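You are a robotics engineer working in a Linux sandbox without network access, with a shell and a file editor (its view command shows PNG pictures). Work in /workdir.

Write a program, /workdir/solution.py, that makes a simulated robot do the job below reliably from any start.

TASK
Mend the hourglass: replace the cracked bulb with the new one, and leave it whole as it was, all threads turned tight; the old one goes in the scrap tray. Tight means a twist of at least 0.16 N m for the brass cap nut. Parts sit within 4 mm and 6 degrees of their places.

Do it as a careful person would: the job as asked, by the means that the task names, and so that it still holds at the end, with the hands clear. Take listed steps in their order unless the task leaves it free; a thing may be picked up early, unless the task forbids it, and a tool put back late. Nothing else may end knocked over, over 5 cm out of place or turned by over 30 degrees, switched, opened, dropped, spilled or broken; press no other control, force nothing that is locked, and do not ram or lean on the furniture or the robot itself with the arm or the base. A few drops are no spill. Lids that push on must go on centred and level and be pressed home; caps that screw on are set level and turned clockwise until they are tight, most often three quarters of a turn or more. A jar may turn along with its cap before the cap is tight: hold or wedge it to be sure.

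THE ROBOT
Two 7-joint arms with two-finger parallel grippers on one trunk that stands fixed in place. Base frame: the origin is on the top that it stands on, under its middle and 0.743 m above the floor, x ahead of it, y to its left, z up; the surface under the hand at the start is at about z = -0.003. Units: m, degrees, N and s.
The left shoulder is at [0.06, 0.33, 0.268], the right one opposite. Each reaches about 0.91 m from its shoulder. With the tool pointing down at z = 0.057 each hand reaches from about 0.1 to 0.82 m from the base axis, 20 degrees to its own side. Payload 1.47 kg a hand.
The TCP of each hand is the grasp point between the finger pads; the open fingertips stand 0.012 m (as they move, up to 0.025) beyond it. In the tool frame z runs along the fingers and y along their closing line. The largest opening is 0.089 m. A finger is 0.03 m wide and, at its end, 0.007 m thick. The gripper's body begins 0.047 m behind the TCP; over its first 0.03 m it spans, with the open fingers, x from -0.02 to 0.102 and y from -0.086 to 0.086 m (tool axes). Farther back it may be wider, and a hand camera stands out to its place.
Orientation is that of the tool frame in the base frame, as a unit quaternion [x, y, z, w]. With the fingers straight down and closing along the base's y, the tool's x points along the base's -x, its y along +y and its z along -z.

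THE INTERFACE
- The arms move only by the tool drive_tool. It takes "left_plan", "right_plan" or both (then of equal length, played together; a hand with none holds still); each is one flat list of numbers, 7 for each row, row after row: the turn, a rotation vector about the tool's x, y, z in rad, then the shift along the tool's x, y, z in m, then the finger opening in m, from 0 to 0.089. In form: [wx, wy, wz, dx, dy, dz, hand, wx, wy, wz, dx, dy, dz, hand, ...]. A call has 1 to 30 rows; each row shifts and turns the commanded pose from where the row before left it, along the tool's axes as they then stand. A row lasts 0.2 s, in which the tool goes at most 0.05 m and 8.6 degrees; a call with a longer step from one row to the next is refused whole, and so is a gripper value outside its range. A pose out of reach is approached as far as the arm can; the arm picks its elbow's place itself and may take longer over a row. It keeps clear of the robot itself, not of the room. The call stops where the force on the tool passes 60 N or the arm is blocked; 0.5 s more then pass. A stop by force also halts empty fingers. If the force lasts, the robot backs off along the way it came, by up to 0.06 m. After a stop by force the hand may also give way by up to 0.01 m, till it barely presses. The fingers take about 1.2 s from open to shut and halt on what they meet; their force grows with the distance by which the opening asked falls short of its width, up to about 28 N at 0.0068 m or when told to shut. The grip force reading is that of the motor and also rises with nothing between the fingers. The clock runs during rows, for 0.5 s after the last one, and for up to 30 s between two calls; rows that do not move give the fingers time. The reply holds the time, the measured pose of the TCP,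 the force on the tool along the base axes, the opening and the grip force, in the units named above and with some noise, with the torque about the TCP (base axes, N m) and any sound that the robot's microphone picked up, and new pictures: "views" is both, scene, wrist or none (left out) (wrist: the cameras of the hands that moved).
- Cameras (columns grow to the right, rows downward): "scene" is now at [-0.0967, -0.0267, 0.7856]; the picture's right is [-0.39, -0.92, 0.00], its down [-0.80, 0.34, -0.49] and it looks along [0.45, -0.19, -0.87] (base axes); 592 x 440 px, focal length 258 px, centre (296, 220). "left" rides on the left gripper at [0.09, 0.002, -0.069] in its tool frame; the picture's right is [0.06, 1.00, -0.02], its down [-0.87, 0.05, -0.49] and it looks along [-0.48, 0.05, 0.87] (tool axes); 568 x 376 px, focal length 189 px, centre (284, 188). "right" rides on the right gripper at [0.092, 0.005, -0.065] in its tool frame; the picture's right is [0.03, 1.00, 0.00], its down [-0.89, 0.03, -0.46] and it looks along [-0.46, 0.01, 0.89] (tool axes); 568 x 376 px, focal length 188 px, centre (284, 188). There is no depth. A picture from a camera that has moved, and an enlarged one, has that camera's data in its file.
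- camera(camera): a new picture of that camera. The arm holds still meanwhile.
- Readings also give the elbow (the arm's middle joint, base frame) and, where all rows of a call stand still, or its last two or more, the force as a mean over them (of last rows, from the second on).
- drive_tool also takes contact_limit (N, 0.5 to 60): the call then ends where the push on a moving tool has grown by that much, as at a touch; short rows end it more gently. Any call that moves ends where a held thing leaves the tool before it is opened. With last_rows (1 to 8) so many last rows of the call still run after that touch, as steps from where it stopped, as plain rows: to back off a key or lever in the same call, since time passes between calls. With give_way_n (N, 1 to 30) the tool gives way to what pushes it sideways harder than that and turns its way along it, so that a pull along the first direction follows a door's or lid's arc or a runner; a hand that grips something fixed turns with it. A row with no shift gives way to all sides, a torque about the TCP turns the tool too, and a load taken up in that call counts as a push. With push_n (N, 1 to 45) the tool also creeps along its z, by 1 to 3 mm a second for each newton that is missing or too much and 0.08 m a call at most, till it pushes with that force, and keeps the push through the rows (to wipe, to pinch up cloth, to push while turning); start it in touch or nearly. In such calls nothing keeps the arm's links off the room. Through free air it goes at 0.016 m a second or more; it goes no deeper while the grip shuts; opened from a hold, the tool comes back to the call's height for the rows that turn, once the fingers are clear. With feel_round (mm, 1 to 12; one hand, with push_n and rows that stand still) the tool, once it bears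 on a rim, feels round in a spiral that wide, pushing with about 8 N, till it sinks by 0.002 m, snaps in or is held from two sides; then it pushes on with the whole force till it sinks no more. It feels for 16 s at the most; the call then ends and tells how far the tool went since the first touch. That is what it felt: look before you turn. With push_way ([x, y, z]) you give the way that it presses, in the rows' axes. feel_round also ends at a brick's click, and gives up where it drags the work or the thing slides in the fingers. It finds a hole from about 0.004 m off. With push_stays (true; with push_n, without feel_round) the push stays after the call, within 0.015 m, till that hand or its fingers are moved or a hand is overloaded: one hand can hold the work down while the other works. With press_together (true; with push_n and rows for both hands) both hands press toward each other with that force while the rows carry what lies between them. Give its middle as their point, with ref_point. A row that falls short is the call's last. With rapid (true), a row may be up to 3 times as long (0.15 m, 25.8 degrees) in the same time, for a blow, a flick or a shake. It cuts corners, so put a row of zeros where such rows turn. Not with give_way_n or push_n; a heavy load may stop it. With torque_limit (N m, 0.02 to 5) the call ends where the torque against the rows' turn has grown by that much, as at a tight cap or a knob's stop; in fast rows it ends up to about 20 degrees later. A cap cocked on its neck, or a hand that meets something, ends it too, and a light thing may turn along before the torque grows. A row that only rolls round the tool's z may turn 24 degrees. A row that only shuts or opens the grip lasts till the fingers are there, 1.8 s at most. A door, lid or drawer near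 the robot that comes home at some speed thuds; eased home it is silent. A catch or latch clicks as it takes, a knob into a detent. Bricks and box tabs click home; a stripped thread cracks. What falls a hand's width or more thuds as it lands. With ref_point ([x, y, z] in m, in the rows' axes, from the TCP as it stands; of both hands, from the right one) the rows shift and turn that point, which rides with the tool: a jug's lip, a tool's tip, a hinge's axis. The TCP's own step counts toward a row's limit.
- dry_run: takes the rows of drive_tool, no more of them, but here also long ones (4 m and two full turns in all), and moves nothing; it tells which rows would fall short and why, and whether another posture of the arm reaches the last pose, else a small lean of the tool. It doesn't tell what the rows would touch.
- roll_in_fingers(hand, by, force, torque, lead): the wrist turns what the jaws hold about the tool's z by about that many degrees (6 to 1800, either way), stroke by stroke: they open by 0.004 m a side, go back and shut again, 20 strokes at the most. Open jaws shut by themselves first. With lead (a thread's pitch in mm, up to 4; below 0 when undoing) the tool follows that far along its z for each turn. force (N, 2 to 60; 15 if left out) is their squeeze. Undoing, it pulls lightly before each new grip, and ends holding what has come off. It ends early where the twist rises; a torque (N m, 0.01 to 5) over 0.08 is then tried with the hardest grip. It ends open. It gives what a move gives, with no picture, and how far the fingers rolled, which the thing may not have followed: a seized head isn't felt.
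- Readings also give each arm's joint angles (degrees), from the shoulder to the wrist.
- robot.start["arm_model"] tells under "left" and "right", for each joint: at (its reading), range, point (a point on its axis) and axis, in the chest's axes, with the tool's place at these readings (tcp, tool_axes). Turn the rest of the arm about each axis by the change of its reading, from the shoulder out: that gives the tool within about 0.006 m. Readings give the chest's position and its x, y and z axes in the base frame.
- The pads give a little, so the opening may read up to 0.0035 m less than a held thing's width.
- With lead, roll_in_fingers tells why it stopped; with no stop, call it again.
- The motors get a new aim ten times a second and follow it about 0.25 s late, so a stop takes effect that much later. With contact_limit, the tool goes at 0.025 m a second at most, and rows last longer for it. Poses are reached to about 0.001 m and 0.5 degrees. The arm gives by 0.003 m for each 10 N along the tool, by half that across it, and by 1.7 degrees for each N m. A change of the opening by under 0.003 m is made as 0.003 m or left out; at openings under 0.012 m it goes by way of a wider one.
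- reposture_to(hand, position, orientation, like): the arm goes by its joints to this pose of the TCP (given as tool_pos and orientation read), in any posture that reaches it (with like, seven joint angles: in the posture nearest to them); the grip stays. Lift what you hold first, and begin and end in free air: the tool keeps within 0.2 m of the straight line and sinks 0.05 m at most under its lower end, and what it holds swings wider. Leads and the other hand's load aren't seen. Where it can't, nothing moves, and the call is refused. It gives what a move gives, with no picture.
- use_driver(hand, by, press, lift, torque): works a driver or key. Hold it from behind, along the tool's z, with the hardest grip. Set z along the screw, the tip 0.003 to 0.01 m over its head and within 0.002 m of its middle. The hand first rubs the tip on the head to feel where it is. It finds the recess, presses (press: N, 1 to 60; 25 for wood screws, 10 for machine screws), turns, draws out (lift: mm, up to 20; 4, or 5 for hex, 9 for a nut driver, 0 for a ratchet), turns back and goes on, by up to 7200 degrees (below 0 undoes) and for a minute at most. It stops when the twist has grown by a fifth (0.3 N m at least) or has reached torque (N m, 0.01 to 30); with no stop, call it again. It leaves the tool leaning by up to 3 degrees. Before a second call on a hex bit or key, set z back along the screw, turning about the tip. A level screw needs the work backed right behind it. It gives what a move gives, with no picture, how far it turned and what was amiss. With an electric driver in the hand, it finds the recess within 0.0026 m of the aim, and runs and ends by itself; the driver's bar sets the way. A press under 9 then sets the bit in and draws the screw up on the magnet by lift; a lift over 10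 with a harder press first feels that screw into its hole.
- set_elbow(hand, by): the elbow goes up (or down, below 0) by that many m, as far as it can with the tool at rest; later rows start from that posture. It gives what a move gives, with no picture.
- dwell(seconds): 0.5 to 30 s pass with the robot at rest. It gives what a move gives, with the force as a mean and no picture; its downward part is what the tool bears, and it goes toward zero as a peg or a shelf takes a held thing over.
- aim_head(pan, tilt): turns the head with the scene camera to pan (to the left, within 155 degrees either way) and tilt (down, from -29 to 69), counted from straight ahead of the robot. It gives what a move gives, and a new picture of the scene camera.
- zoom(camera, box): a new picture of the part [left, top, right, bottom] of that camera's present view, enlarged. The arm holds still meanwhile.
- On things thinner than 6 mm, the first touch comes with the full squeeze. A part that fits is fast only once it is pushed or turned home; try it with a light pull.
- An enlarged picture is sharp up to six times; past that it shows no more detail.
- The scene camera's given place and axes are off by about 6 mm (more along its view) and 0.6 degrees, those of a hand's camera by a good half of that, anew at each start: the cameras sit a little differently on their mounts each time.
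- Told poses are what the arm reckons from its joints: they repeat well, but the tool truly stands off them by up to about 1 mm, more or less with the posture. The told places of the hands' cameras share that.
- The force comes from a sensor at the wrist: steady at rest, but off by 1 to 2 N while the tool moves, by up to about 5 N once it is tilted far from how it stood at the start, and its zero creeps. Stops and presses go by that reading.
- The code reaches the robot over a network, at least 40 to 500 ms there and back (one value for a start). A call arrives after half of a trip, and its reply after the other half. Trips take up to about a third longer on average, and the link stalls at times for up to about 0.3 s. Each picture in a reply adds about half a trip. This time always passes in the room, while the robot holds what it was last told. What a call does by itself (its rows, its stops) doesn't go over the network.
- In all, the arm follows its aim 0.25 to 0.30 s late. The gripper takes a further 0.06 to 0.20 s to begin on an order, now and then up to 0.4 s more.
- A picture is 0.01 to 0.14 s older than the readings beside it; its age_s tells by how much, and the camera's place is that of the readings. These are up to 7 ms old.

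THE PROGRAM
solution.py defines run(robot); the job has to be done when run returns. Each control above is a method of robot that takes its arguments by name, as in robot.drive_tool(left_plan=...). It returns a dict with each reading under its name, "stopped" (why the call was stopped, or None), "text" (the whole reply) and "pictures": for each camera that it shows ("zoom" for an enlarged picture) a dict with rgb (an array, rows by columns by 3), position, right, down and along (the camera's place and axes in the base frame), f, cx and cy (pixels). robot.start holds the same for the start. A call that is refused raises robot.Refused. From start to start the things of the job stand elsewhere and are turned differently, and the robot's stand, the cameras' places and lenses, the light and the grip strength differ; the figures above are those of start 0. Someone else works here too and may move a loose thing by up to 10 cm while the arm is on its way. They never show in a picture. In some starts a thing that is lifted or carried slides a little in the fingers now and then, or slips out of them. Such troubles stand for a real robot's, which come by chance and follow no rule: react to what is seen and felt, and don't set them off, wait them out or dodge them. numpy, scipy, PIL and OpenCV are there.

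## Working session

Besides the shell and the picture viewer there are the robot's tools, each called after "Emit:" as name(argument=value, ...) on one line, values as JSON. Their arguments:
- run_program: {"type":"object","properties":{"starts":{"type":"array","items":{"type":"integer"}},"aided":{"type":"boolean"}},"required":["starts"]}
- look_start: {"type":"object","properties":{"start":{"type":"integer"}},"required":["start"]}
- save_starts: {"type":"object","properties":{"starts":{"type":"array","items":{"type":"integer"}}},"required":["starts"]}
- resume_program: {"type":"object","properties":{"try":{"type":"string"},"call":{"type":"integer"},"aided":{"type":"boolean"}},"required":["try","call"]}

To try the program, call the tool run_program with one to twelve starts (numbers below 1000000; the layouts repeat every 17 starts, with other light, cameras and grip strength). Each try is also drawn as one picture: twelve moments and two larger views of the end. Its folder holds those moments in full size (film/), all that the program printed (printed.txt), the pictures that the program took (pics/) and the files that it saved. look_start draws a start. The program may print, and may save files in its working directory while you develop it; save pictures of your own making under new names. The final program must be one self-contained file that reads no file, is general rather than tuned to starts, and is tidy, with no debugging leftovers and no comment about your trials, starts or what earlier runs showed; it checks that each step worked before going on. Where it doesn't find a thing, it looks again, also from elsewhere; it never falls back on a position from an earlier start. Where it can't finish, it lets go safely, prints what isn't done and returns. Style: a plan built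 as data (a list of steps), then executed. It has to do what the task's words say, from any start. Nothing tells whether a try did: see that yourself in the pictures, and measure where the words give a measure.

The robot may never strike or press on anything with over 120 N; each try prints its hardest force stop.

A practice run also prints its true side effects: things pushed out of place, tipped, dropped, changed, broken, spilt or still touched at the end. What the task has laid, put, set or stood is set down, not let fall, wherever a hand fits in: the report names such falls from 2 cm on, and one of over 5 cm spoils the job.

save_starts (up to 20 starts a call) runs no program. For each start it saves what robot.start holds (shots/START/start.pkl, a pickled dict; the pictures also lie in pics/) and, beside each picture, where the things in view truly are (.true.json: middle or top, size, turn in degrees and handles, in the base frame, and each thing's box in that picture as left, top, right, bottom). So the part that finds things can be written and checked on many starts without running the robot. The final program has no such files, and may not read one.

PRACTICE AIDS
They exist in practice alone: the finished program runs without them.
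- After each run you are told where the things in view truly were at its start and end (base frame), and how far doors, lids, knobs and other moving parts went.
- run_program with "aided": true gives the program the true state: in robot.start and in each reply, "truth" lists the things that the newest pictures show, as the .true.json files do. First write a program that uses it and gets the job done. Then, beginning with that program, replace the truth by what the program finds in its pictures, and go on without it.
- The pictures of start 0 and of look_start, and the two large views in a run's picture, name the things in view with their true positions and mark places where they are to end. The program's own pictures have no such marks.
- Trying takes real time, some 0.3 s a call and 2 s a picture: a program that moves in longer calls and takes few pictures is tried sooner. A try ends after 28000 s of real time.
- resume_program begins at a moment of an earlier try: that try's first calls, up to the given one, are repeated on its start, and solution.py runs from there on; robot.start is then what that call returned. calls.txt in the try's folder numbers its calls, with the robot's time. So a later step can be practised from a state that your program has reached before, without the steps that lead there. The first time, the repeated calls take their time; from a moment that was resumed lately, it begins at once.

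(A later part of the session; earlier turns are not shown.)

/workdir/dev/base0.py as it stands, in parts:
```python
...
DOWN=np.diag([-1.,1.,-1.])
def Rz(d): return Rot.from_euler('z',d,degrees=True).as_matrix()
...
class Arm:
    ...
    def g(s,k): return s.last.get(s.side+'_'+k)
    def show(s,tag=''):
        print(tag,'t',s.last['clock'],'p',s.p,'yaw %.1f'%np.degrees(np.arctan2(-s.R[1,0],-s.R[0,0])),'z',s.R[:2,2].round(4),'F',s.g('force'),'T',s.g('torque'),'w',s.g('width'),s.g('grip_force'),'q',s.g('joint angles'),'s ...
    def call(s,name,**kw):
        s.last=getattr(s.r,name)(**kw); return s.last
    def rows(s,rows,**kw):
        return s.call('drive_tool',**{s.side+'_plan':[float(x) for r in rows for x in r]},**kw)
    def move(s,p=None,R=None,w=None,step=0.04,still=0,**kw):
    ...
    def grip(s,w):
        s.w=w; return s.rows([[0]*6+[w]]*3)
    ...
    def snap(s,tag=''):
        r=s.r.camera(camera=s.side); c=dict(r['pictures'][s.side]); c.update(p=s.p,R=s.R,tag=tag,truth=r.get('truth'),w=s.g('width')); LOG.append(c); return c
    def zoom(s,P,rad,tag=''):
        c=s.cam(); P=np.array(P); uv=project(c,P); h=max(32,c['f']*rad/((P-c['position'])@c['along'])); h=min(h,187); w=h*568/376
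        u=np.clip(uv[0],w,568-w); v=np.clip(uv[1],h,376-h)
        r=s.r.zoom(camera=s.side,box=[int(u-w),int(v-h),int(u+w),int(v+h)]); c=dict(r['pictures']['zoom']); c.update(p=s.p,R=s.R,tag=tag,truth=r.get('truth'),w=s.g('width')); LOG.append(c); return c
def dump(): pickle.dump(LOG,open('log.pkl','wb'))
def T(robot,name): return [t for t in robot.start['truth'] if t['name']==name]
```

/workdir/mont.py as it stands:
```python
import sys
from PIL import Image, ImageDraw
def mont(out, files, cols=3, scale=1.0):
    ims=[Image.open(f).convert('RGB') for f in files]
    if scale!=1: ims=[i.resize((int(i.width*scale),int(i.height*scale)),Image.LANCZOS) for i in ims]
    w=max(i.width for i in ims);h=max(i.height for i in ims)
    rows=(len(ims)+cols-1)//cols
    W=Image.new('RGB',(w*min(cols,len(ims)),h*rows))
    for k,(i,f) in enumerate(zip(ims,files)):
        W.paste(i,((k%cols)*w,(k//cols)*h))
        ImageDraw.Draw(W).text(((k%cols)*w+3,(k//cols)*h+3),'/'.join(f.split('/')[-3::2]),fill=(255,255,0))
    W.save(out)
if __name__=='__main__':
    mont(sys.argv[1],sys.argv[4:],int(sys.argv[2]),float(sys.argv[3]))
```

View /workdir/v/m.png

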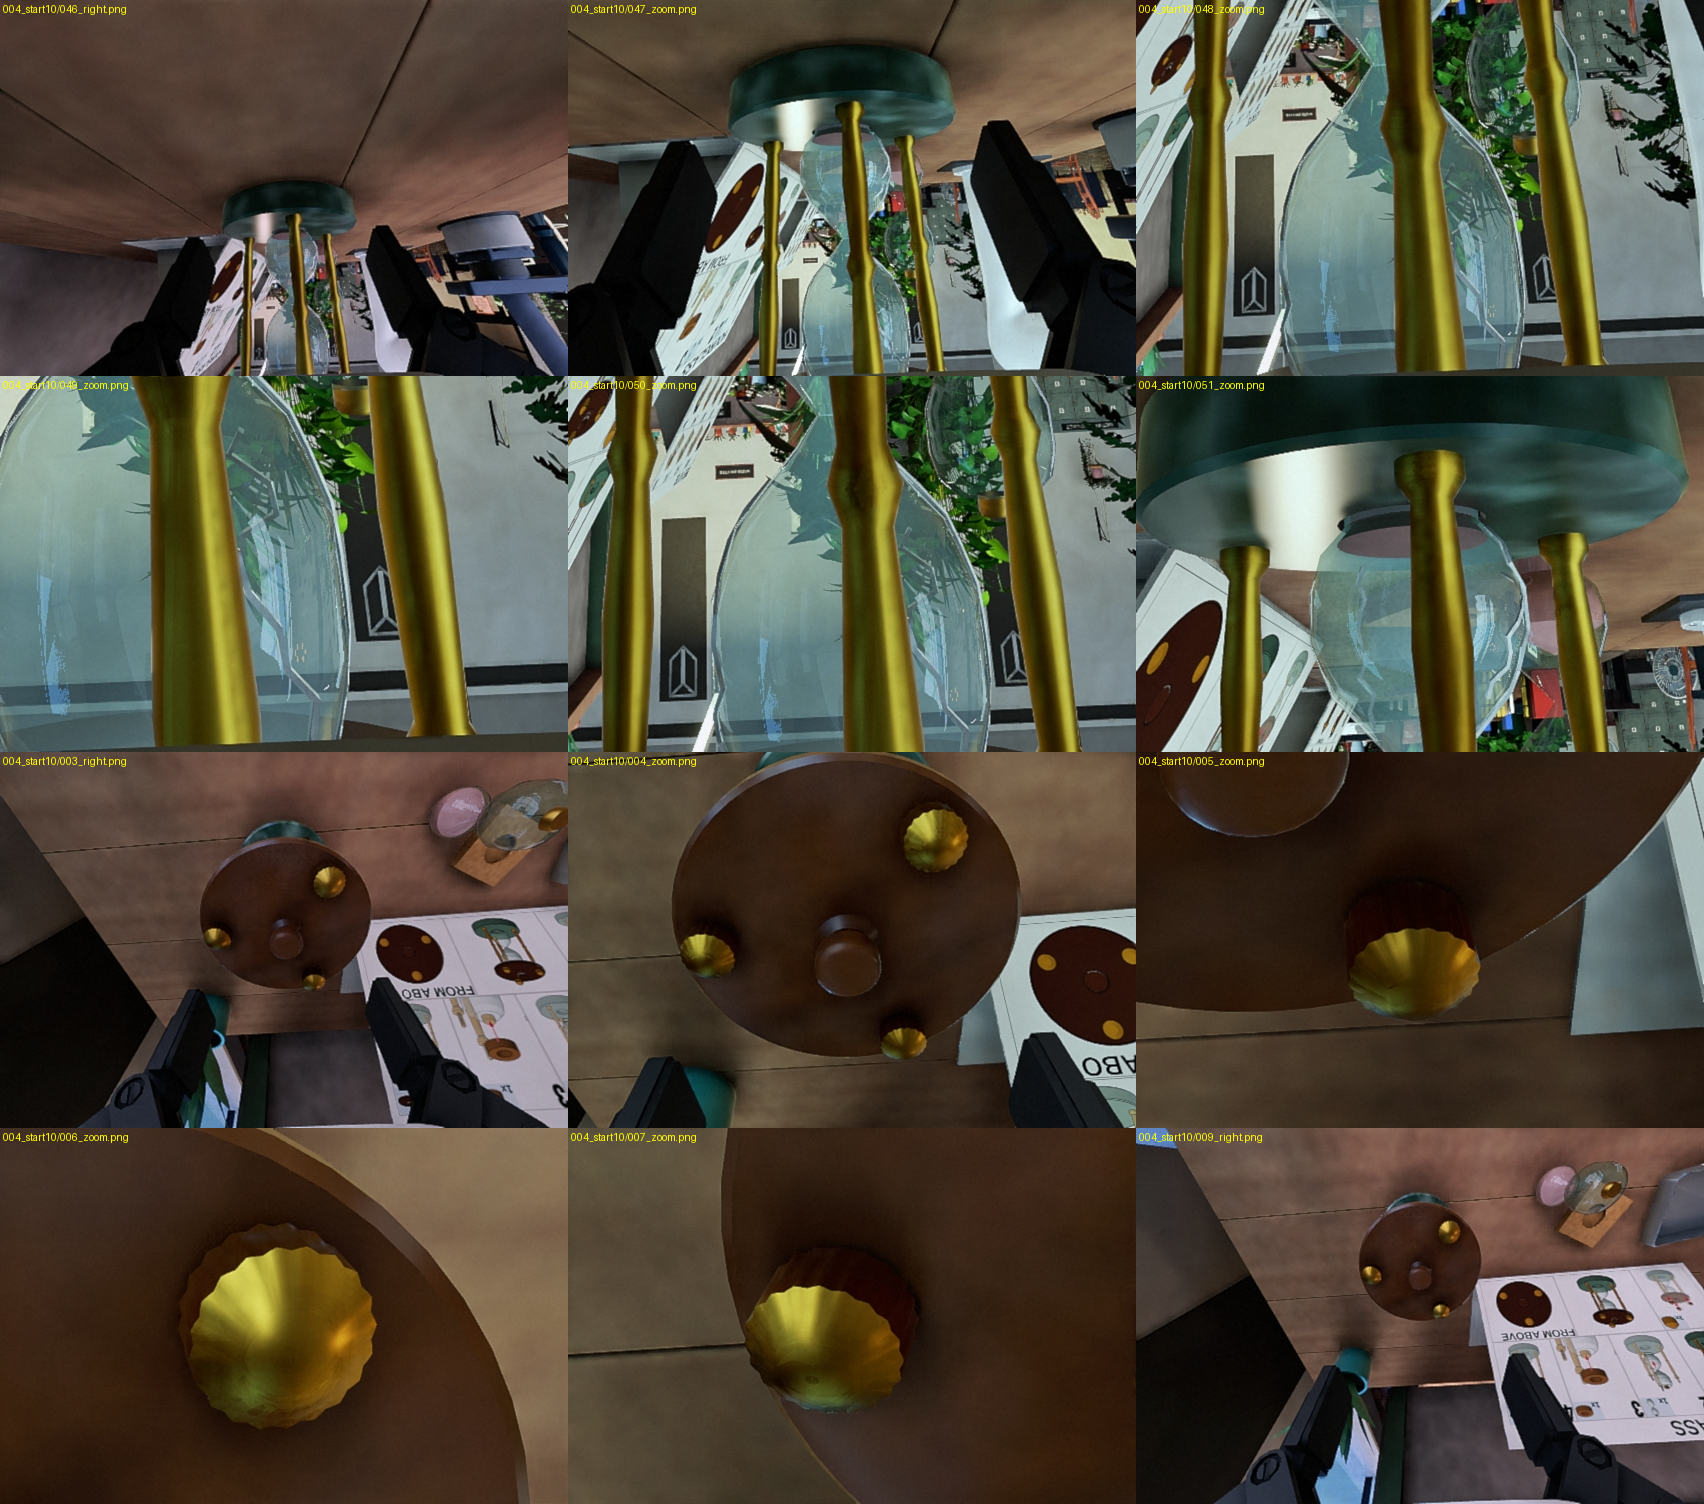

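View /workdir/v/m2.png

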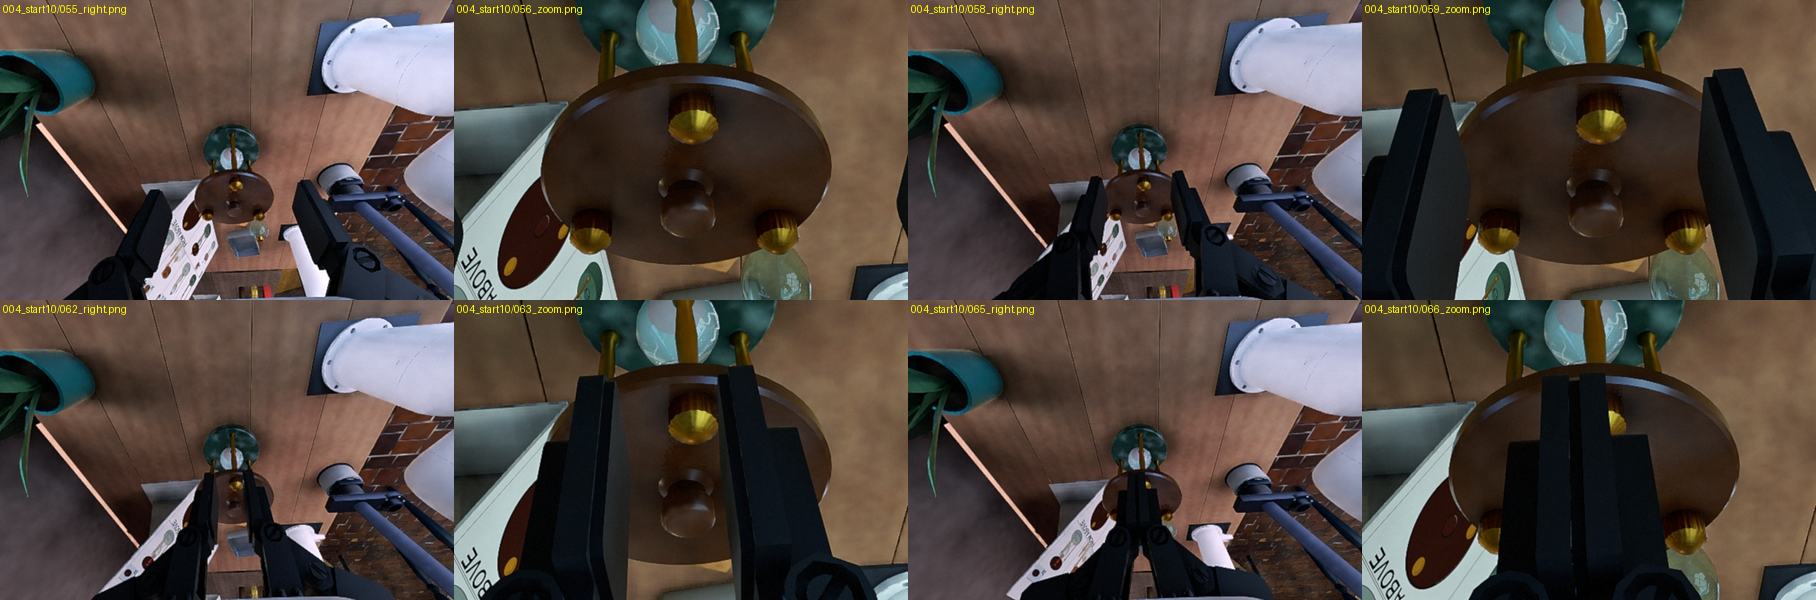

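```bash
cd /workdir; cat dev/base0.py - > solution.py <<'E'
def tr(r,names):
    for t in r.get('truth') or []:
        if t['name'] not in ('leaflet','aloe plant','scrap','scrap tray','cork rest','new bulb'): print('    ',t['name'],t.get('centre'),t['size'],t['yaw'],t.get('tilt'),t.get('foot_top_z'))
def run(robot):
    a=Arm(robot,'right'); l=Arm(robot,'left')
    H=np.array(T(robot,'hourglass stand')[0]['centre']); B=np.array(T(robot,'new bulb')[0]['centre'])
    N=[np.array(t['centre']) for t in T(robot,'brass cap nut')]
    l.move([0.35,0.3,0.44]); l.show('l')
    R=Rz(45)@DOWN
    for w in (0.0,0.02,0.03,0.04,0.055,0.07,0.089):
        a.move([0.36,-0.30,0.035],R,w=w,still=4); a.move([0.36,-0.30,0.0],R,contact_limit=3,step=0.002); a.show('touch table')
    a.move([0.36,-0.30,0.25],R,w=0.035)
    spots=[[0.36,-0.30],[0.30,-0.30],[0.42,-0.30]]
    for n,sp in zip(N,spots):
        a.move([n[0],n[1],0.25],R,w=0.035); a.move([n[0],n[1],0.178+0.026],R,contact_limit=5); a.show('at nut')
        a.zoom(n,0.03,'atnut')
        a.grip(0.0); a.show('gripped'); a.zoom(n,0.03,'grnut')
        for k in range(3):
            r=a.call('roll_in_fingers',hand='right',by=-1800,force=30,lead=-1.0); a.show('roll'); 
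            c=a.zoom(n,0.03,'rolled'); tr(c,0)
            if a.g('grip_force')>5: break
        a.w=0
        a.move(a.p+[0,0,0.015],step=0.005); a.show('lift');a.zoom(n,0.03,'lifted')
        a.move(a.p+[0,0,0.03],R); a.show('lift');a.zoom(n,0.02,'lifted')
        a.move([*sp,0.25],R); a.move([*sp,0.035],R);a.move([*sp,0.0],R,contact_limit=3,step=0.002); a.show('down')
        a.grip(0.035); a.move([*sp,0.1],R); c=a.zoom([*sp,0.01],0.02,'parked'); tr(c,0)
        a.move([*sp,0.25],R)
    dump()
E
sed -i "s/'left_','right_','clock','chest','head'/'left_','right_','clock','chest','head','right joints','left joints'/" dev/base0.py solution.py
```

```text
(no output)
```

Emit:
run_program(starts=[10], aided=true)

```text
start 10: the program ran to its end; ended at 636 s after 82 calls; force stops 0; side effects: none; picture: runs/005_start10/film.png
truly, at the start (base frame, m): hourglass stand middle [0.321, -0.139, 0.09], turned -66.0 degrees; new bulb middle [0.258, 0.085, 0.068], turned 100.0 degrees; walnut top plate middle [0.321, -0.139, 0.182], turned -66.0 degrees; brass cap nut middle [0.371, -0.117, 0.187], turned -66.0 degrees; brass cap nut middle [0.276, -0.107, 0.187], turned -66.0 degrees; brass cap nut middle [0.315, -0.194, 0.187], turned -66.0 degrees; cracked bulb middle [0.321, -0.139, 0.089], turned -66.0 degrees; scrap top [0.297, 0.377, 0.0], turned -80.0 degrees; leaflet middle [0.519, 0.193, 0.133], turned -90.0 degrees; cork rest middle [0.31, 0.176, 0.004], turned -116.0 degrees
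truly, at the end (base frame, m): hourglass stand middle [0.313, -0.15, 0.09], turned -62.0 degrees; new bulb middle [0.258, 0.085, 0.068], turned 100.0 degrees; walnut top plate middle [0.313, -0.15, 0.182], turned -62.0 degrees; brass cap nut middle [0.361, -0.301, 0.005], turned -66.0 degrees; brass cap nut middle [0.301, -0.3, 0.005], turned -66.0 degrees; brass cap nut middle [0.42, -0.299, 0.005], turned -66.0 degrees; cracked bulb middle [0.313, -0.15, 0.089], turned -62.0 degrees; scrap top [0.297, 0.377, 0.0], turned -80.0 degrees; aloe plant middle [0.636, -0.33, 0.143], turned -91.0 degrees; leaflet middle [0.519, 0.193, 0.133], turned -90.0 degrees; scrap tray middle [0.297, 0.377, 0.012], turned -80.0 degrees
ap nut [0.301, -0.3, 0.005] [0.021, 0.021, 0.018] -66.0 0 [-0.004, 0.013]
     brass cap nut [0.311, -0.205, 0.192] [0.021, 0.021, 0.018] -42.0 0 [0.183, 0.201]
     cracked bulb [0.315, -0.149, 0.089] [0.055, 0.053, 0.144] -64.0 0 [0.017, 0.161]
roll t 621.5 p [ 0.3117 -0.2064  0.2157] yaw 78.4 z [ 0.0018 -0.0243] F [0.1, 0.3, -0.7] T [-0.03, 0.02, 0.02] w 0.0207 27.5 q [113.9, -87.6, -51.7, 144.8, -56.2, 110.2, -173.2] stop it has come off its thread and is still held ['fingers rolled: -370.0', 'strokes: 3', 'stopped: it has come off its thread and is still held']
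     hourglass stand [0.313, -0.15, 0.09] [0.145, 0.145, 0.189] -62.0 0 [-0.004, 0.184]
     walnut top plate [0.313, -0.15, 0.182] [0.145, 0.145, 0.034] -62.0 0 [0.165, 0.199]
     brass cap nut [0.361, -0.301, 0.005] [0.021, 0.021, 0.018] -66.0 0 [-0.004, 0.013]
     brass cap nut [0.301, -0.3, 0.005] [0.021, 0.021, 0.018] -66.0 0 [-0.004, 0.013]
     brass cap nut [0.312, -0.206, 0.199] [0.021, 0.021, 0.018] -33.0 2 [0.189, 0.208]
     cracked bulb [0.313, -0.15, 0.089] [0.055, 0.053, 0.144] -62.0 0 [0.017, 0.161]
lift t 623.1 p [ 0.3113 -0.2058  0.2308] yaw 78.4 z [ 0.0018 -0.0243] F [-0.6, 0.4, -0.8] T [-0.03, -0.07, 0.02] w 0.0207 28.3 q [116.0, -87.6, -49.6, 142.7, -54.8, 112.5, -172.1] stop None []
lift t 624.6 p [ 0.3111 -0.2062  0.261 ] yaw 45.3 z [-0.0008  0.0018] F [-0.1, 0.1, -0.8] T [0.0, 0.01, 0.02] w 0.0207 28.2 q [110.2, -79.5, -46.5, 140.0, -48.3, 107.0, -144.4] stop None []
down t 631.2 p [ 0.4199 -0.2996  0.0218] yaw 45.0 z [0. 0.] F [-0.2, 0.3, 0.4] T [0.0, -0.01, 0.03] w 0.0207 28.4 q [94.9, -95.3, -88.8, 144.0, -92.2, 95.0, -166.3] stop stopped in row 9 (right hand): the force on the tool changed by as much as was asked; the commanded pose now lies on the row's line, as far along as the tool got ["stopped in row 9 (right hand): the force on the tool changed by as much as was asked; the commanded pose now lies on the row's line, as far along as the tool got"]
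     hourglass stand [0.313, -0.15, 0.09] [0.145, 0.145, 0.189] -62.0 0 [-0.004, 0.184]
     walnut top plate [0.313, -0.15, 0.182] [0.145, 0.145, 0.034] -62.0 0 [0.165, 0.199]
     brass cap nut [0.361, -0.301, 0.005] [0.021, 0.021, 0.018] -66.0 0 [-0.004, 0.013]
     brass cap nut [0.301, -0.3, 0.005] [0.021, 0.021, 0.018] -66.0 0 [-0.004, 0.013]
     brass cap nut [0.42, -0.299, 0.005] [0.021, 0.021, 0.018] -66.0 0 [-0.004, 0.013]
     cracked bulb [0.313, -0.15, 0.089] [0.055, 0.053, 0.144] -62.0 0 [0.017, 0.161]
```

```bash
cd /workdir; grep -v "cracked\|walnut\|0.005\]" runs/005_start10/printed.txt | sed 's/stopped in row \([0-9]*\).*/STOP \1/' | cut -c1-330 | head -62; cat runs/005_start10/calls.txt | grep roll
```

```text
l t 1.9 p [0.3498 0.3    0.4401] yaw 0.3 z [-0.004  0.002] F [0.2, -0.2, -0.4] T [0.04, 0.04, 0.01] w 0.0888 0.2 q [37.2, -33.7, -18.6, 109.7, -10.5, 102.5, -160.4] stop None []
touch table t 7.7 p [ 0.3609 -0.3     0.0202] yaw 44.9 z [ 0.0026 -0.0011] F [0.1, -0.2, -0.1] T [0.03, 0.02, 0.02] w 0.0 23.4 q [85.8, -38.7, -92.0, 157.6, -66.4, 43.2, -172.8] stop STOP 10
touch table t 11.6 p [ 0.359  -0.3003  0.0213] yaw 44.9 z [-0.006  0.004] F [-0.3, -0.1, 0.2] T [-0.02, -0.02, 0.0] w 0.02 0.0 q [85.2, -39.0, -91.6, 157.6, -65.4, 43.6, -173.8] stop STOP 9
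touch table t 15.6 p [ 0.3602 -0.2998  0.0209] yaw 44.9 z [ 0.0034 -0.0029] F [0.2, 0.1, 0.1] T [0.0, 0.02, 0.01] w 0.0299 0.1 q [85.6, -38.3, -91.7, 157.7, -65.9, 42.9, -173.0] stop STOP 9
touch table t 19.8 p [ 0.3604 -0.2998  0.0201] yaw 45.4 z [ 0.0026 -0.0011] F [0.5, 0.2, 0.6] T [-0.02, 0.05, 0.01] w 0.04 0.1 q [85.8, -38.1, -92.0, 157.7, -66.0, 42.6, -173.5] stop STOP 10
touch table t 24.2 p [ 0.3596 -0.3009  0.018 ] yaw 44.9 z [ 0.0034 -0.0029] F [0.5, -0.1, 0.3] T [0.01, 0.06, 0.0] w 0.0547 0.2 q [86.1, -37.7, -92.7, 157.8, -66.2, 42.0, -173.1] stop STOP 11
touch table t 28.8 p [ 0.3606 -0.2991  0.0147] yaw 44.9 z [-0.0029 -0.0034] F [0.3, 0.1, 0.3] T [-0.01, 0.02, 0.02] w 0.0699 0.0 q [88.0, -37.2, -94.4, 157.3, -66.2, 41.4, -172.7] stop STOP 12
touch table t 34.2 p [ 0.3597 -0.3008  0.0083] yaw 44.9 z [-0.0029 -0.0034] F [0.2, 0.0, 0.2] T [-0.02, 0.03, 0.01] w 0.0888 0.4 q [89.5, -37.6, -96.8, 157.1, -68.3, 40.9, -171.7] stop STOP 16
at nut t 40.5 p [ 0.3716 -0.1177  0.2042] yaw 44.9 z [-0.0003 -0.0045] F [0.4, -0.1, 0.3] T [0.02, 0.05, 0.01] w 0.0347 0.0 q [111.1, -45.1, -64.5, 134.5, -41.7, 74.1, -155.9] stop None []
gripped t 42.4 p [ 0.3713 -0.1173  0.2044] yaw 45.0 z [-0.0003 -0.0045] F [-1.1, 1.9, 0.1] T [0.07, 0.05, 0.03] w 0.0207 27.9 q [111.1, -45.1, -64.4, 134.5, -41.7, 74.1, -155.9] stop None []
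roll t 116.7 p [ 0.372  -0.1173  0.2078] yaw 55.3 z [ 0.018  -0.0041] F [0.2, 0.1, -0.1] T [-0.02, 0.03, 0.01] w 0.0315 0.0 q [98.7, -32.8, -56.7, 136.3, -30.8, 65.9, -175.3] stop None ['fingers rolled: -910.0', 'strokes: 6']
     hourglass stand [0.321, -0.139, 0.09] [0.145, 0.145, 0.189] -67.0 0 [-0.004, 0.184]
     brass cap nut [0.372, -0.117, 0.189] [0.021, 0.021, 0.018] 125.0 0 [0.181, 0.198]
     brass cap nut [0.277, -0.106, 0.187] [0.021, 0.021, 0.018] -66.0 0 [0.178, 0.196]
     brass cap nut [0.315, -0.194, 0.187] [0.021, 0.021, 0.018] -66.0 0 [0.178, 0.196]
roll t 191.4 p [ 0.3732 -0.1182  0.2098] yaw 55.5 z [ 0.0101 -0.0105] F [0.1, -0.1, 0.2] T [0.02, 0.01, 0.01] w 0.0315 0.0 q [100.3, -33.5, -57.9, 135.3, -31.4, 67.5, -175.2] stop None ['fingers rolled: -900.0', 'strokes: 6']
     hourglass stand [0.322, -0.14, 0.09] [0.145, 0.145, 0.189] -67.0 0 [-0.004, 0.184]
     brass cap nut [0.373, -0.118, 0.192] [0.021, 0.021, 0.018] -55.0 0 [0.183, 0.201]
     brass cap nut [0.278, -0.106, 0.187] [0.021, 0.021, 0.018] -67.0 0 [0.178, 0.196]
     brass cap nut [0.315, -0.195, 0.187] [0.021, 0.021, 0.018] -67.0 0 [0.178, 0.196]
roll t 223.2 p [ 0.3727 -0.1176  0.2154] yaw 55.5 z [ 0.0135 -0.0042] F [0.3, 0.4, -0.7] T [-0.05, 0.06, 0.0] w 0.0207 28.0 q [103.8, -37.7, -59.5, 134.6, -34.9, 70.2, -172.0] stop it has come off its thread and is still held ['fingers rolled: -360.0', 'strokes: 3', 'stopped: it has come off its thread and is still held']
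     hourglass stand [0.322, -0.14, 0.09] [0.145, 0.145, 0.189] -67.0 0 [-0.004, 0.184]
     brass cap nut [0.373, -0.118, 0.198] [0.021, 0.021, 0.018] -55.0 1 [0.189, 0.207]
     brass cap nut [0.278, -0.106, 0.187] [0.021, 0.021, 0.018] -67.0 0 [0.178, 0.196]
     brass cap nut [0.315, -0.195, 0.187] [0.021, 0.021, 0.018] -67.0 0 [0.178, 0.196]
lift t 224.5 p [ 0.3729 -0.118   0.2304] yaw 55.5 z [ 0.0135 -0.0042] F [0.1, 0.2, -0.6] T [-0.01, 0.01, 0.0] w 0.0207 27.7 q [107.7, -42.4, -59.9, 132.4, -37.9, 75.5, -168.9] stop None []
lift t 225.7 p [ 0.373  -0.1179  0.2606] yaw 45.2 z [-0.0037 -0.0015] F [0.0, 0.3, -0.6] T [-0.04, 0.01, 0.0] w 0.0207 28.2 q [105.7, -40.3, -56.7, 128.2, -33.2, 79.1, -161.6] stop None []
down t 232.7 p [ 0.3614 -0.3001  0.0216] yaw 44.6 z [0.0019 0.0008] F [0.1, -0.2, 0.3] T [0.04, 0.01, 0.01] w 0.0207 28.1 q [85.1, -76.1, -90.6, 155.6, -84.8, 77.0, -164.6] stop STOP 10
     hourglass stand [0.322, -0.14, 0.09] [0.145, 0.145, 0.189] -67.0 0 [-0.004, 0.184]
     brass cap nut [0.278, -0.106, 0.187] [0.021, 0.021, 0.018] -67.0 0 [0.178, 0.196]
     brass cap nut [0.315, -0.195, 0.187] [0.021, 0.021, 0.018] -67.0 0 [0.178, 0.196]
at nut t 241.4 p [ 0.2767 -0.1077  0.2042] yaw 45.0 z [-0.0029 -0.0034] F [0.1, 0.2, -0.1] T [-0.01, 0.03, 0.02] w 0.0345 0.1 q [106.7, -50.7, -50.8, 146.1, -38.1, 75.5, -144.9] stop None []
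gripped t 243.1 p [ 0.2765 -0.1078  0.204 ] yaw 45.0 z [ 0.0052 -0.0022] F [-0.6, -0.4, 0.0] T [-0.02, -0.06, 0.04] w 0.0207 27.9 q [106.5, -50.7, -50.5, 146.4, -38.5, 75.4, -144.6] stop None []
roll t 304.9 p [ 0.2744 -0.1077  0.2067] yaw 86.5 z [ 0.0056 -0.003 ] F [0.0, 0.3, -0.4] T [-0.04, 0.0, 0.01] w 0.0315 0.0 q [119.7, -65.0, -55.6, 144.6, -48.7, 87.5, -175.5] stop None ['fingers rolled: -760.0', 'strokes: 5']
     hourglass stand [0.319, -0.139, 0.09] [0.145, 0.145, 0.189] -65.0 0 [-0.004, 0.184]
     brass cap nut [0.274, -0.107, 0.189] [0.021, 0.021, 0.018] -25.0 0 [0.18, 0.198]
     brass cap nut [0.314, -0.194, 0.187] [0.021, 0.021, 0.018] -65.0 0 [0.178, 0.196]
roll t 379.2 p [ 0.2709 -0.1096  0.2097] yaw 88.4 z [ 0.0085 -0.0001] F [-0.1, 0.3, -0.3] T [-0.03, -0.01, 0.01] w 0.0315 0.0 q [121.1, -68.0, -54.9, 144.8, -49.9, 90.1, -175.3] stop None ['fingers rolled: -900.0', 'strokes: 6']
     hourglass stand [0.317, -0.14, 0.09] [0.145, 0.145, 0.189] -64.0 0 [-0.004, 0.184]
     brass cap nut [0.271, -0.11, 0.192] [0.021, 0.021, 0.018] 157.0 0 [0.183, 0.2]
     brass cap nut [0.314, -0.195, 0.187] [0.021, 0.021, 0.018] -63.0 0 [0.178, 0.196]
roll t 423.4 p [ 0.2699 -0.1107  0.2167] yaw 88.9 z [ 0.0085 -0.0029] F [0.0, 0.0, -0.8] T [0.02, 0.02, 0.01] w 0.0207 27.7 q [125.6, -73.4, -54.6, 143.4, -52.2, 96.0, -172.4] stop it has come off its thread and is still held ['fingers rolled: -540.0', 'strokes: 4', 'stopped: it has come off its thread and is still held']
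     hourglass stand [0.316, -0.14, 0.09] [0.145, 0.145, 0.189] -63.0 0 [-0.004, 0.184]
     brass cap nut [0.27, -0.111, 0.198] [0.021, 0.021, 0.018] -23.0 0 [0.189, 0.207]
     brass cap nut [0.313, -0.196, 0.187] [0.021, 0.021, 0.018] -63.0 0 [0.178, 0.196]
lift t 425.0 p [ 0.2693 -0.1106  0.2317] yaw 88.9 z [ 0.0085 -0.0001] F [-0.2, -0.1, -0.6] T [0.03, -0.02, 0.02] w 0.0207 28.0 q [127.5, -74.3, -52.7, 141.4, -51.3, 98.9, -171.6] stop None []
lift t 426.9 p [ 0.2696 -0.1104  0.2615] yaw 44.9 z [-0.0045  0.0003] F [0.2, 0.0, -1.1] T [0.01, 0.04, 0.02] w 0.0207 27.7 q [120.1, -63.6, -48.7, 138.1, -42.1, 93.8, -135.0] stop None []
down t 432.7 p [ 0.3007 -0.3     0.023 ] yaw 44.9 z [ 0.0008 -0.0018] F [0.2, 0.2, 0.0] T [-0.03, 0.02, 0.02] w 0.0207 28.1 q [73.4, -95.9, -90.2, 167.1, -91.6, 95.7, -164.5] stop STOP 8
     hourglass stand [0.316, -0.14, 0.09] [0.145, 0.145, 0.189] -63.0 0 [-0.004, 0.184]
     brass cap nut [0.313, -0.196, 0.187] [0.021, 0.021, 0.018] -63.0 0 [0.178, 0.196]
at nut t 440.7 p [ 0.3147 -0.1935  0.2038] yaw 45.1 z [-0.0015  0.0037] F [0.0, 0.1, -0.1] T [0.01, 0.01, 0.01] w 0.0345 0.0 q [103.4, -73.8, -54.4, 147.3, -51.4, 93.6, -147.8] stop None []
gripped t 442.6 p [ 0.3151 -0.1938  0.2039] yaw 45.1 z [-0.0008  0.0018] F [1.8, -2.1, -0.2] T [0.11, 0.1, -0.02] w 0.0205 28.0 q [103.4, -73.7, -54.4, 147.3, -51.4, 93.7, -147.9] stop None []
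roll t 516.4 p [ 0.3126 -0.2046  0.2074] yaw 77.3 z [-0.0041 -0.0109] F [-0.5, 0.4, -0.4] T [-0.04, -0.07, 0.01] w 0.0315 0.0 q [108.8, -83.0, -53.5, 146.4, -54.9, 103.6, -175.7] stop None ['fingers rolled: -930.0', 'strokes: 6']
     hourglass stand [0.316, -0.147, 0.09] [0.145, 0.145, 0.189] -63.0 0 [-0.004, 0.184]
     brass cap nut [0.313, -0.203, 0.19] [0.021, 0.021, 0.018] 147.0 0 [0.181, 0.198]
roll t 590.1 p [ 0.3114 -0.2045  0.2098] yaw 68.4 z [ 0.003  -0.0222] F [-0.1, 0.1, -0.2] T [0.01, -0.01, 0.02] w 0.0315 0.0 q [97.6, -68.6, -51.4, 147.9, -47.2, 91.1, -175.3] stop None ['fingers rolled: -890.0', 'strokes: 6']
     hourglass stand [0.315, -0.149, 0.09] [0.145, 0.145, 0.189] -64.0 0 [-0.004, 0.184]
     brass cap nut [0.311, -0.205, 0.192] [0.021, 0.021, 0.018] -42.0 0 [0.183, 0.201]
roll t 621.5 p [ 0.3117 -0.2064  0.2157] yaw 78.4 z [ 0.0018 -0.0243] F [0.1, 0.3, -0.7] T [-0.03, 0.02, 0.02] w 0.0207 27.5 q [113.9, -87.6, -51.7, 144.8, -56.2, 110.2, -173.2] stop it has come off its thread and is still held ['fingers rolled: -370.0', 'strokes: 3', 'stopped: it has come off its thread and is still held']
     hourglass stand [0.313, -0.15, 0.09] [0.145, 0.145, 0.189] -62.0 0 [-0.004, 0.184]
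     brass cap nut [0.312, -0.206, 0.199] [0.021, 0.021, 0.018] -33.0 2 [0.189, 0.208]
lift t 623.1 p [ 0.3113 -0.2058  0.2308] yaw 78.4 z [ 0.0018 -0.0243] F [-0.6, 0.4, -0.8] T [-0.03, -0.07, 0.02] w 0.0207 28.3 q [116.0, -87.6, -49.6, 142.7, -54.8, 112.5, -172.1] stop None []
22 116.7 s roll_in_fingers
24 191.4 s roll_in_fingers
26 223.2 s roll_in_fingers
44 304.9 s roll_in_fingers
46 379.2 s roll_in_fingers
48 423.4 s roll_in_fingers
66 516.4 s roll_in_fingers
68 590.1 s roll_in_fingers
70 621.5 s roll_in_fingers
```

```bash
cd /workdir; P=runs/005_start10/pics; F=($(ls $P/*.png)); python3 mont.py v/m.png 4 0.8 ${F[@]:3:8} ${F[@]: -4}
```

```text
(no output)
```

View /workdir/v/m.png

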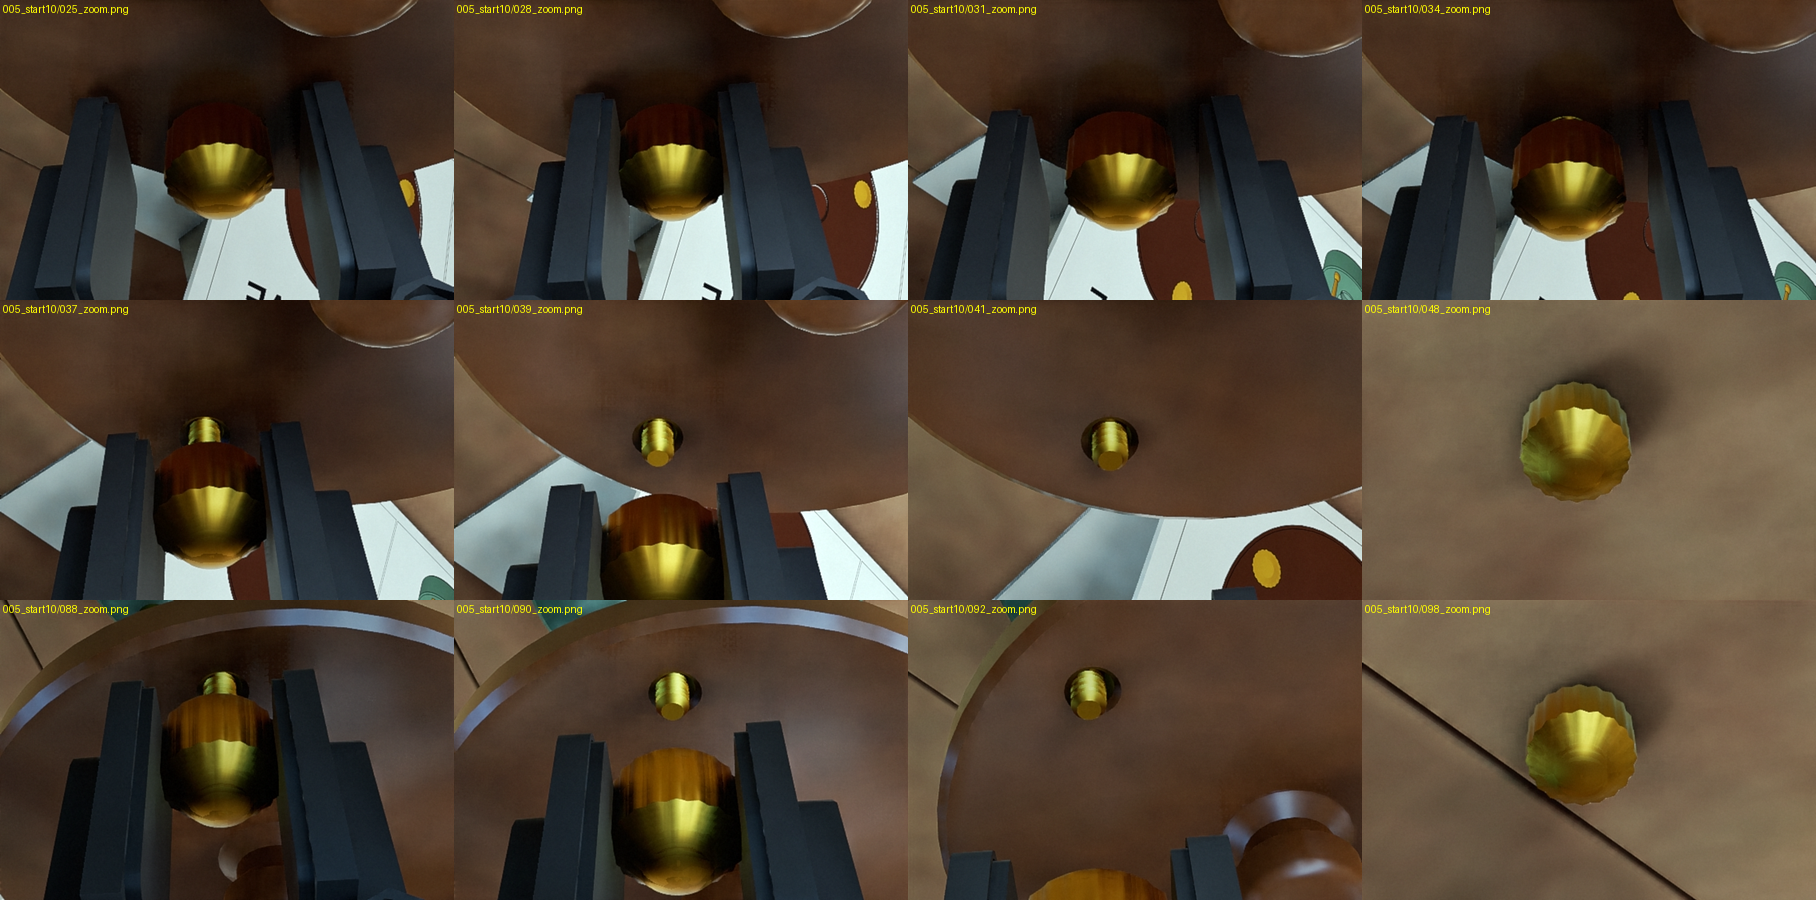

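```bash
cd /workdir; ls -l --time-style=full-iso runs/005_start10/ | head -4; grep "^cal" runs/004_start10/printed.txt | sed 's/F .* q/q/' ; cat dev/base0.py - > solution.py <<'E'
def tr(r):
    for t in r.get('truth') or []:
        if t['name'] in ('hourglass stand','brass cap nut'): print('    ',t['name'][:5],t.get('centre'),t['yaw'],end='')
    print()
def run(robot):
    t0=time.time()
    a=Arm(robot,'right'); l=Arm(robot,'left')
    H=np.array(T(robot,'hourglass stand')[0]['centre']); B=np.array(T(robot,'new bulb')[0]['centre'])
    N=[np.array(t['centre']) for t in T(robot,'brass cap nut')]
    l.move([0.35,0.3,0.44]); l.show('l')
    n=N[0]; R=Rz(180+34)@DOWN
    a.call('reposture_to',hand='right',position=[n[0],n[1],0.32],orientation=list(Rot.from_matrix(R).as_quat()),like=[34,-20,0,125,0,75,0]); a.show('repost')
    for d in (120,-120,-120,120,168,-168,-168,168):
        a.rows([[0,0,np.radians(np.sign(d)*23.99),0,0,0,0.035]]*(abs(d)//24)); a.show('free %d'%d)
    a.move([n[0],n[1],0.25],R,w=0.035); a.move([n[0],n[1],0.178+0.027],R,contact_limit=5); a.show('at nut')
    a.grip(0.0); a.show('gripped')
    def step(d,k):
        for i in range(k):
            a.rows([[0,0,np.radians(d),0,0,0,0]]+[[0]*7]*4)
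            print(d,'yaw %.1f'%np.degrees(np.arctan2(-a.R[1,0],-a.R[0,0])),a.p,a.g('force'),a.g('torque'),a.g('width'),a.g('grip_force'),a.last.get('sound'),[ (t['yaw']) for t in a.last.get('truth',[]) if t['name'] in ('hourglass stand','brass cap nut')][:2])
    step(-2,6); step(-6,4); a.show(); step(6,4); step(3,12); print(a.last['text']); tr(a.snap())
    print(time.time()-t0)
E
```

```text
total 16592
-rw-r--r-- 1 agent agent     1671 1970-01-01 00:00:00.000000000 +0000 calls.txt
drwxr-xr-x 2 agent agent     4096 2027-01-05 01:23:06.101495124 +0000 film
-rw-r--r-- 1 agent agent  1520692 1970-01-01 00:00:00.000000000 +0000 film.png
cal t 3.1 p [ 0.3209 -0.1391  0.2604] yaw -0.0 z [ 0.    -0.004] q [63.3, -32.7, -22.3, 139.0, -12.6, 72.2, -131.8] stop None ["right joints allow a turn about the tool's z of: [360.0, -110.0]"]
cal t 4.8 p [ 0.3207 -0.1394  0.3397] yaw -0.0 z [0.002 0.   ] q [63.6, -32.8, -19.9, 126.4, -10.8, 84.8, -132.4] stop None ["right joints allow a turn about the tool's z of: [360.0, -110.0]"]
cal t 7.7 p [ 0.3209 -0.1384  0.2591] yaw -60.1 z [-0.0045  0.0003] q [50.8, -30.6, -12.2, 139.4, -6.4, 70.9, -77.6] stop None ["right joints allow a turn about the tool's z of: [310.0, -170.0]"]
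cal t 10.6 p [ 0.3212 -0.1387  0.2608] yaw -119.9 z [-0.001   0.0017] q [37.7, -30.1, -1.3, 139.4, -0.5, 70.6, -23.4] stop None ["right joints allow a turn about the tool's z of: [250.0, -230.0]"]
cal t 13.5 p [ 0.3215 -0.1396  0.2598] yaw 179.8 z [0.    0.004] q [24.7, -30.5, 9.4, 139.6, 5.2, 70.6, 31.3] stop None ["right joints allow a turn about the tool's z of: [190.0, -290.0]"]
cal t 19.2 p [ 0.3811 -0.1379  0.2593] yaw 0.3 z [ 0.    -0.004] q [-46.7, -48.3, 58.4, 128.4, 39.6, 83.8, 175.3] stop None ["right joints allow a turn about the tool's z of: [20.0, -360.0]"]
```

Emit:
run_program(starts=[10], aided=true)

```text
start 10: the program ran to its end; ended at 67 s after 40 calls; force stops 0; side effects: hg nut0 is still touched; picture: runs/006_start10/film.png
truly, at the start (base frame, m): hourglass stand middle [0.321, -0.139, 0.09], turned -66.0 degrees; new bulb middle [0.258, 0.085, 0.068], turned 100.0 degrees; walnut top plate middle [0.321, -0.139, 0.182], turned -66.0 degrees; brass cap nut middle [0.371, -0.117, 0.187], turned -66.0 degrees; brass cap nut middle [0.276, -0.107, 0.187], turned -66.0 degrees; brass cap nut middle [0.315, -0.194, 0.187], turned -66.0 degrees; cracked bulb middle [0.321, -0.139, 0.089], turned -66.0 degrees; scrap top [0.297, 0.377, 0.0], turned -80.0 degrees; leaflet middle [0.519, 0.193, 0.133], turned -90.0 degrees; cork rest middle [0.31, 0.176, 0.004], turned -116.0 degrees
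truly, at the end (base frame, m): hourglass stand middle [0.321, -0.139, 0.09], turned -66.0 degrees; new bulb middle [0.258, 0.085, 0.068], turned 100.0 degrees; walnut top plate middle [0.321, -0.139, 0.182], turned -66.0 degrees; brass cap nut middle [0.372, -0.117, 0.187], turned -83.0 degrees; brass cap nut middle [0.276, -0.107, 0.187], turned -66.0 degrees; brass cap nut middle [0.315, -0.194, 0.187], turned -66.0 degrees; cracked bulb middle [0.321, -0.139, 0.089], turned -66.0 degrees; scrap top [0.297, 0.377, 0.0], turned -80.0 degrees; cork rest middle [0.31, 0.176, 0.004], turned -116.0 degrees; leaflet middle [0.519, 0.193, 0.133], turned -90.0 degrees; aloe plant middle [0.636, -0.33, 0.143], turned -91.0 degrees; scrap tray middle [0.297, 0.377, 0.012], turned -80.0 degrees
-0.5, 0.3, 0.3] [0.01, 0.0, 0.01] 0.0207 28.0 None [-66.0, -49.0]
6 yaw -133.9 [ 0.3707 -0.1176  0.2052] [0.1, 0.2, 0.0] [0.03, 0.05, 0.01] 0.0207 28.1 None [-66.0, -55.0]
3 yaw -137.0 [ 0.3707 -0.1175  0.2052] [-0.1, 0.2, 0.4] [0.04, 0.03, 0.0] 0.0207 28.2 None [-66.0, -58.0]
3 yaw -140.1 [ 0.3706 -0.1175  0.2052] [0.1, 0.2, 0.2] [-0.03, 0.02, 0.0] 0.0207 27.7 None [-66.0, -61.0]
3 yaw -143.2 [ 0.3706 -0.1174  0.2052] [0.3, 0.3, 0.2] [0.13, 0.15, 0.05] 0.0207 28.2 None [-66.0, -64.0]
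3 yaw -146.2 [ 0.3705 -0.1173  0.2052] [0.5, -0.2, 0.1] [0.1, 0.07, -0.06] 0.0207 28.3 None [-66.0, -67.0]
3 yaw -149.1 [ 0.3705 -0.1173  0.2052] [0.2, -0.1, -0.1] [0.02, -0.01, -0.06] 0.0207 27.6 None [-66.0, -70.0]
3 yaw -152.2 [ 0.3704 -0.1172  0.2051] [0.0, 0.7, -0.3] [-0.04, 0.02, 0.19] 0.0207 28.0 None [-66.0, -73.0]
3 yaw -154.8 [ 0.3704 -0.1172  0.2051] [1.2, 0.5, -0.1] [0.16, 0.13, 0.1] 0.0207 28.0 None [-66.0, -76.0]
3 yaw -157.7 [ 0.3704 -0.1171  0.2051] [0.7, 0.6, 0.1] [-0.02, 0.07, 0.14] 0.0207 27.4 None [-66.0, -79.0]
3 yaw -160.9 [ 0.3703 -0.117   0.2051] [0.3, 0.3, -0.2] [0.08, 0.03, 0.08] 0.0207 28.2 None [-66.0, -82.0]
3 yaw -163.7 [ 0.3702 -0.117   0.2051] [0.1, 0.6, 0.6] [0.05, 0.13, 0.08] 0.0207 27.6 None [-66.0, -82.0]
3 yaw -166.8 [ 0.3702 -0.1169  0.2051] [0.2, 3.1, 0.0] [0.03, 0.08, 0.14] 0.0212 27.8 None [-66.0, -83.0]
3 yaw -169.6 [ 0.3704 -0.1169  0.2051] [-1.7, 2.4, -0.1] [0.12, 0.14, 0.16] 0.0212 28.0 None [-66.0, -83.0]
clock: 66.9
left_tool_pos: [0.3498, 0.2997, 0.4401]
left_orientation: [-0.003, 1.0, 0.001, -0.002]
left_force: [0.3, -0.5, -0.2]
left_mean force: [0.31, -0.41, -0.26]
left_torque: [0.07, 0.05, 0.01]
left_width: 0.0888
left_grip_force: 0.1
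left_joint angles: [37.2, -33.7, -18.6, 109.7, -10.5, 102.6, -160.3]
left_elbow: [-0.026, 0.417, 0.539]
right_tool_pos: [0.3704, -0.1169, 0.2051]
right_orientation: [0.996, 0.091, -0.001, 0.0]
right_force: [-1.7, 2.4, -0.1]
right_mean force: [-1.75, 2.31, 0.18]
right_torque: [0.12, 0.14, 0.16]
right_width: 0.0212
right_grip_force: 28.0
right_joint angles: [29.3, -16.3, 4.9, 137.6, 1.7, 58.8, 22.6]
right_elbow: [0.03, -0.342, 0.5639]
right joints allow a turn about the tool's z of: [160.0, -210.0]
chest position: [0.0001, 0.0, 0.268]
chest axes: [[1.0, 0.0, 0.0], [0.0, 1.0, 0.0], [0.0, 0.0, 1.0]]
head pan, tilt: [5.5, 58.9]
     hourg [0.321, -0.139, 0.09] -66.0     brass [0.372, -0.117, 0.187] -83.0     brass [0.276, -0.107, 0.187] -66.0     brass [0.315, -0.194, 0.187] -66.0
133.03444480895996
```

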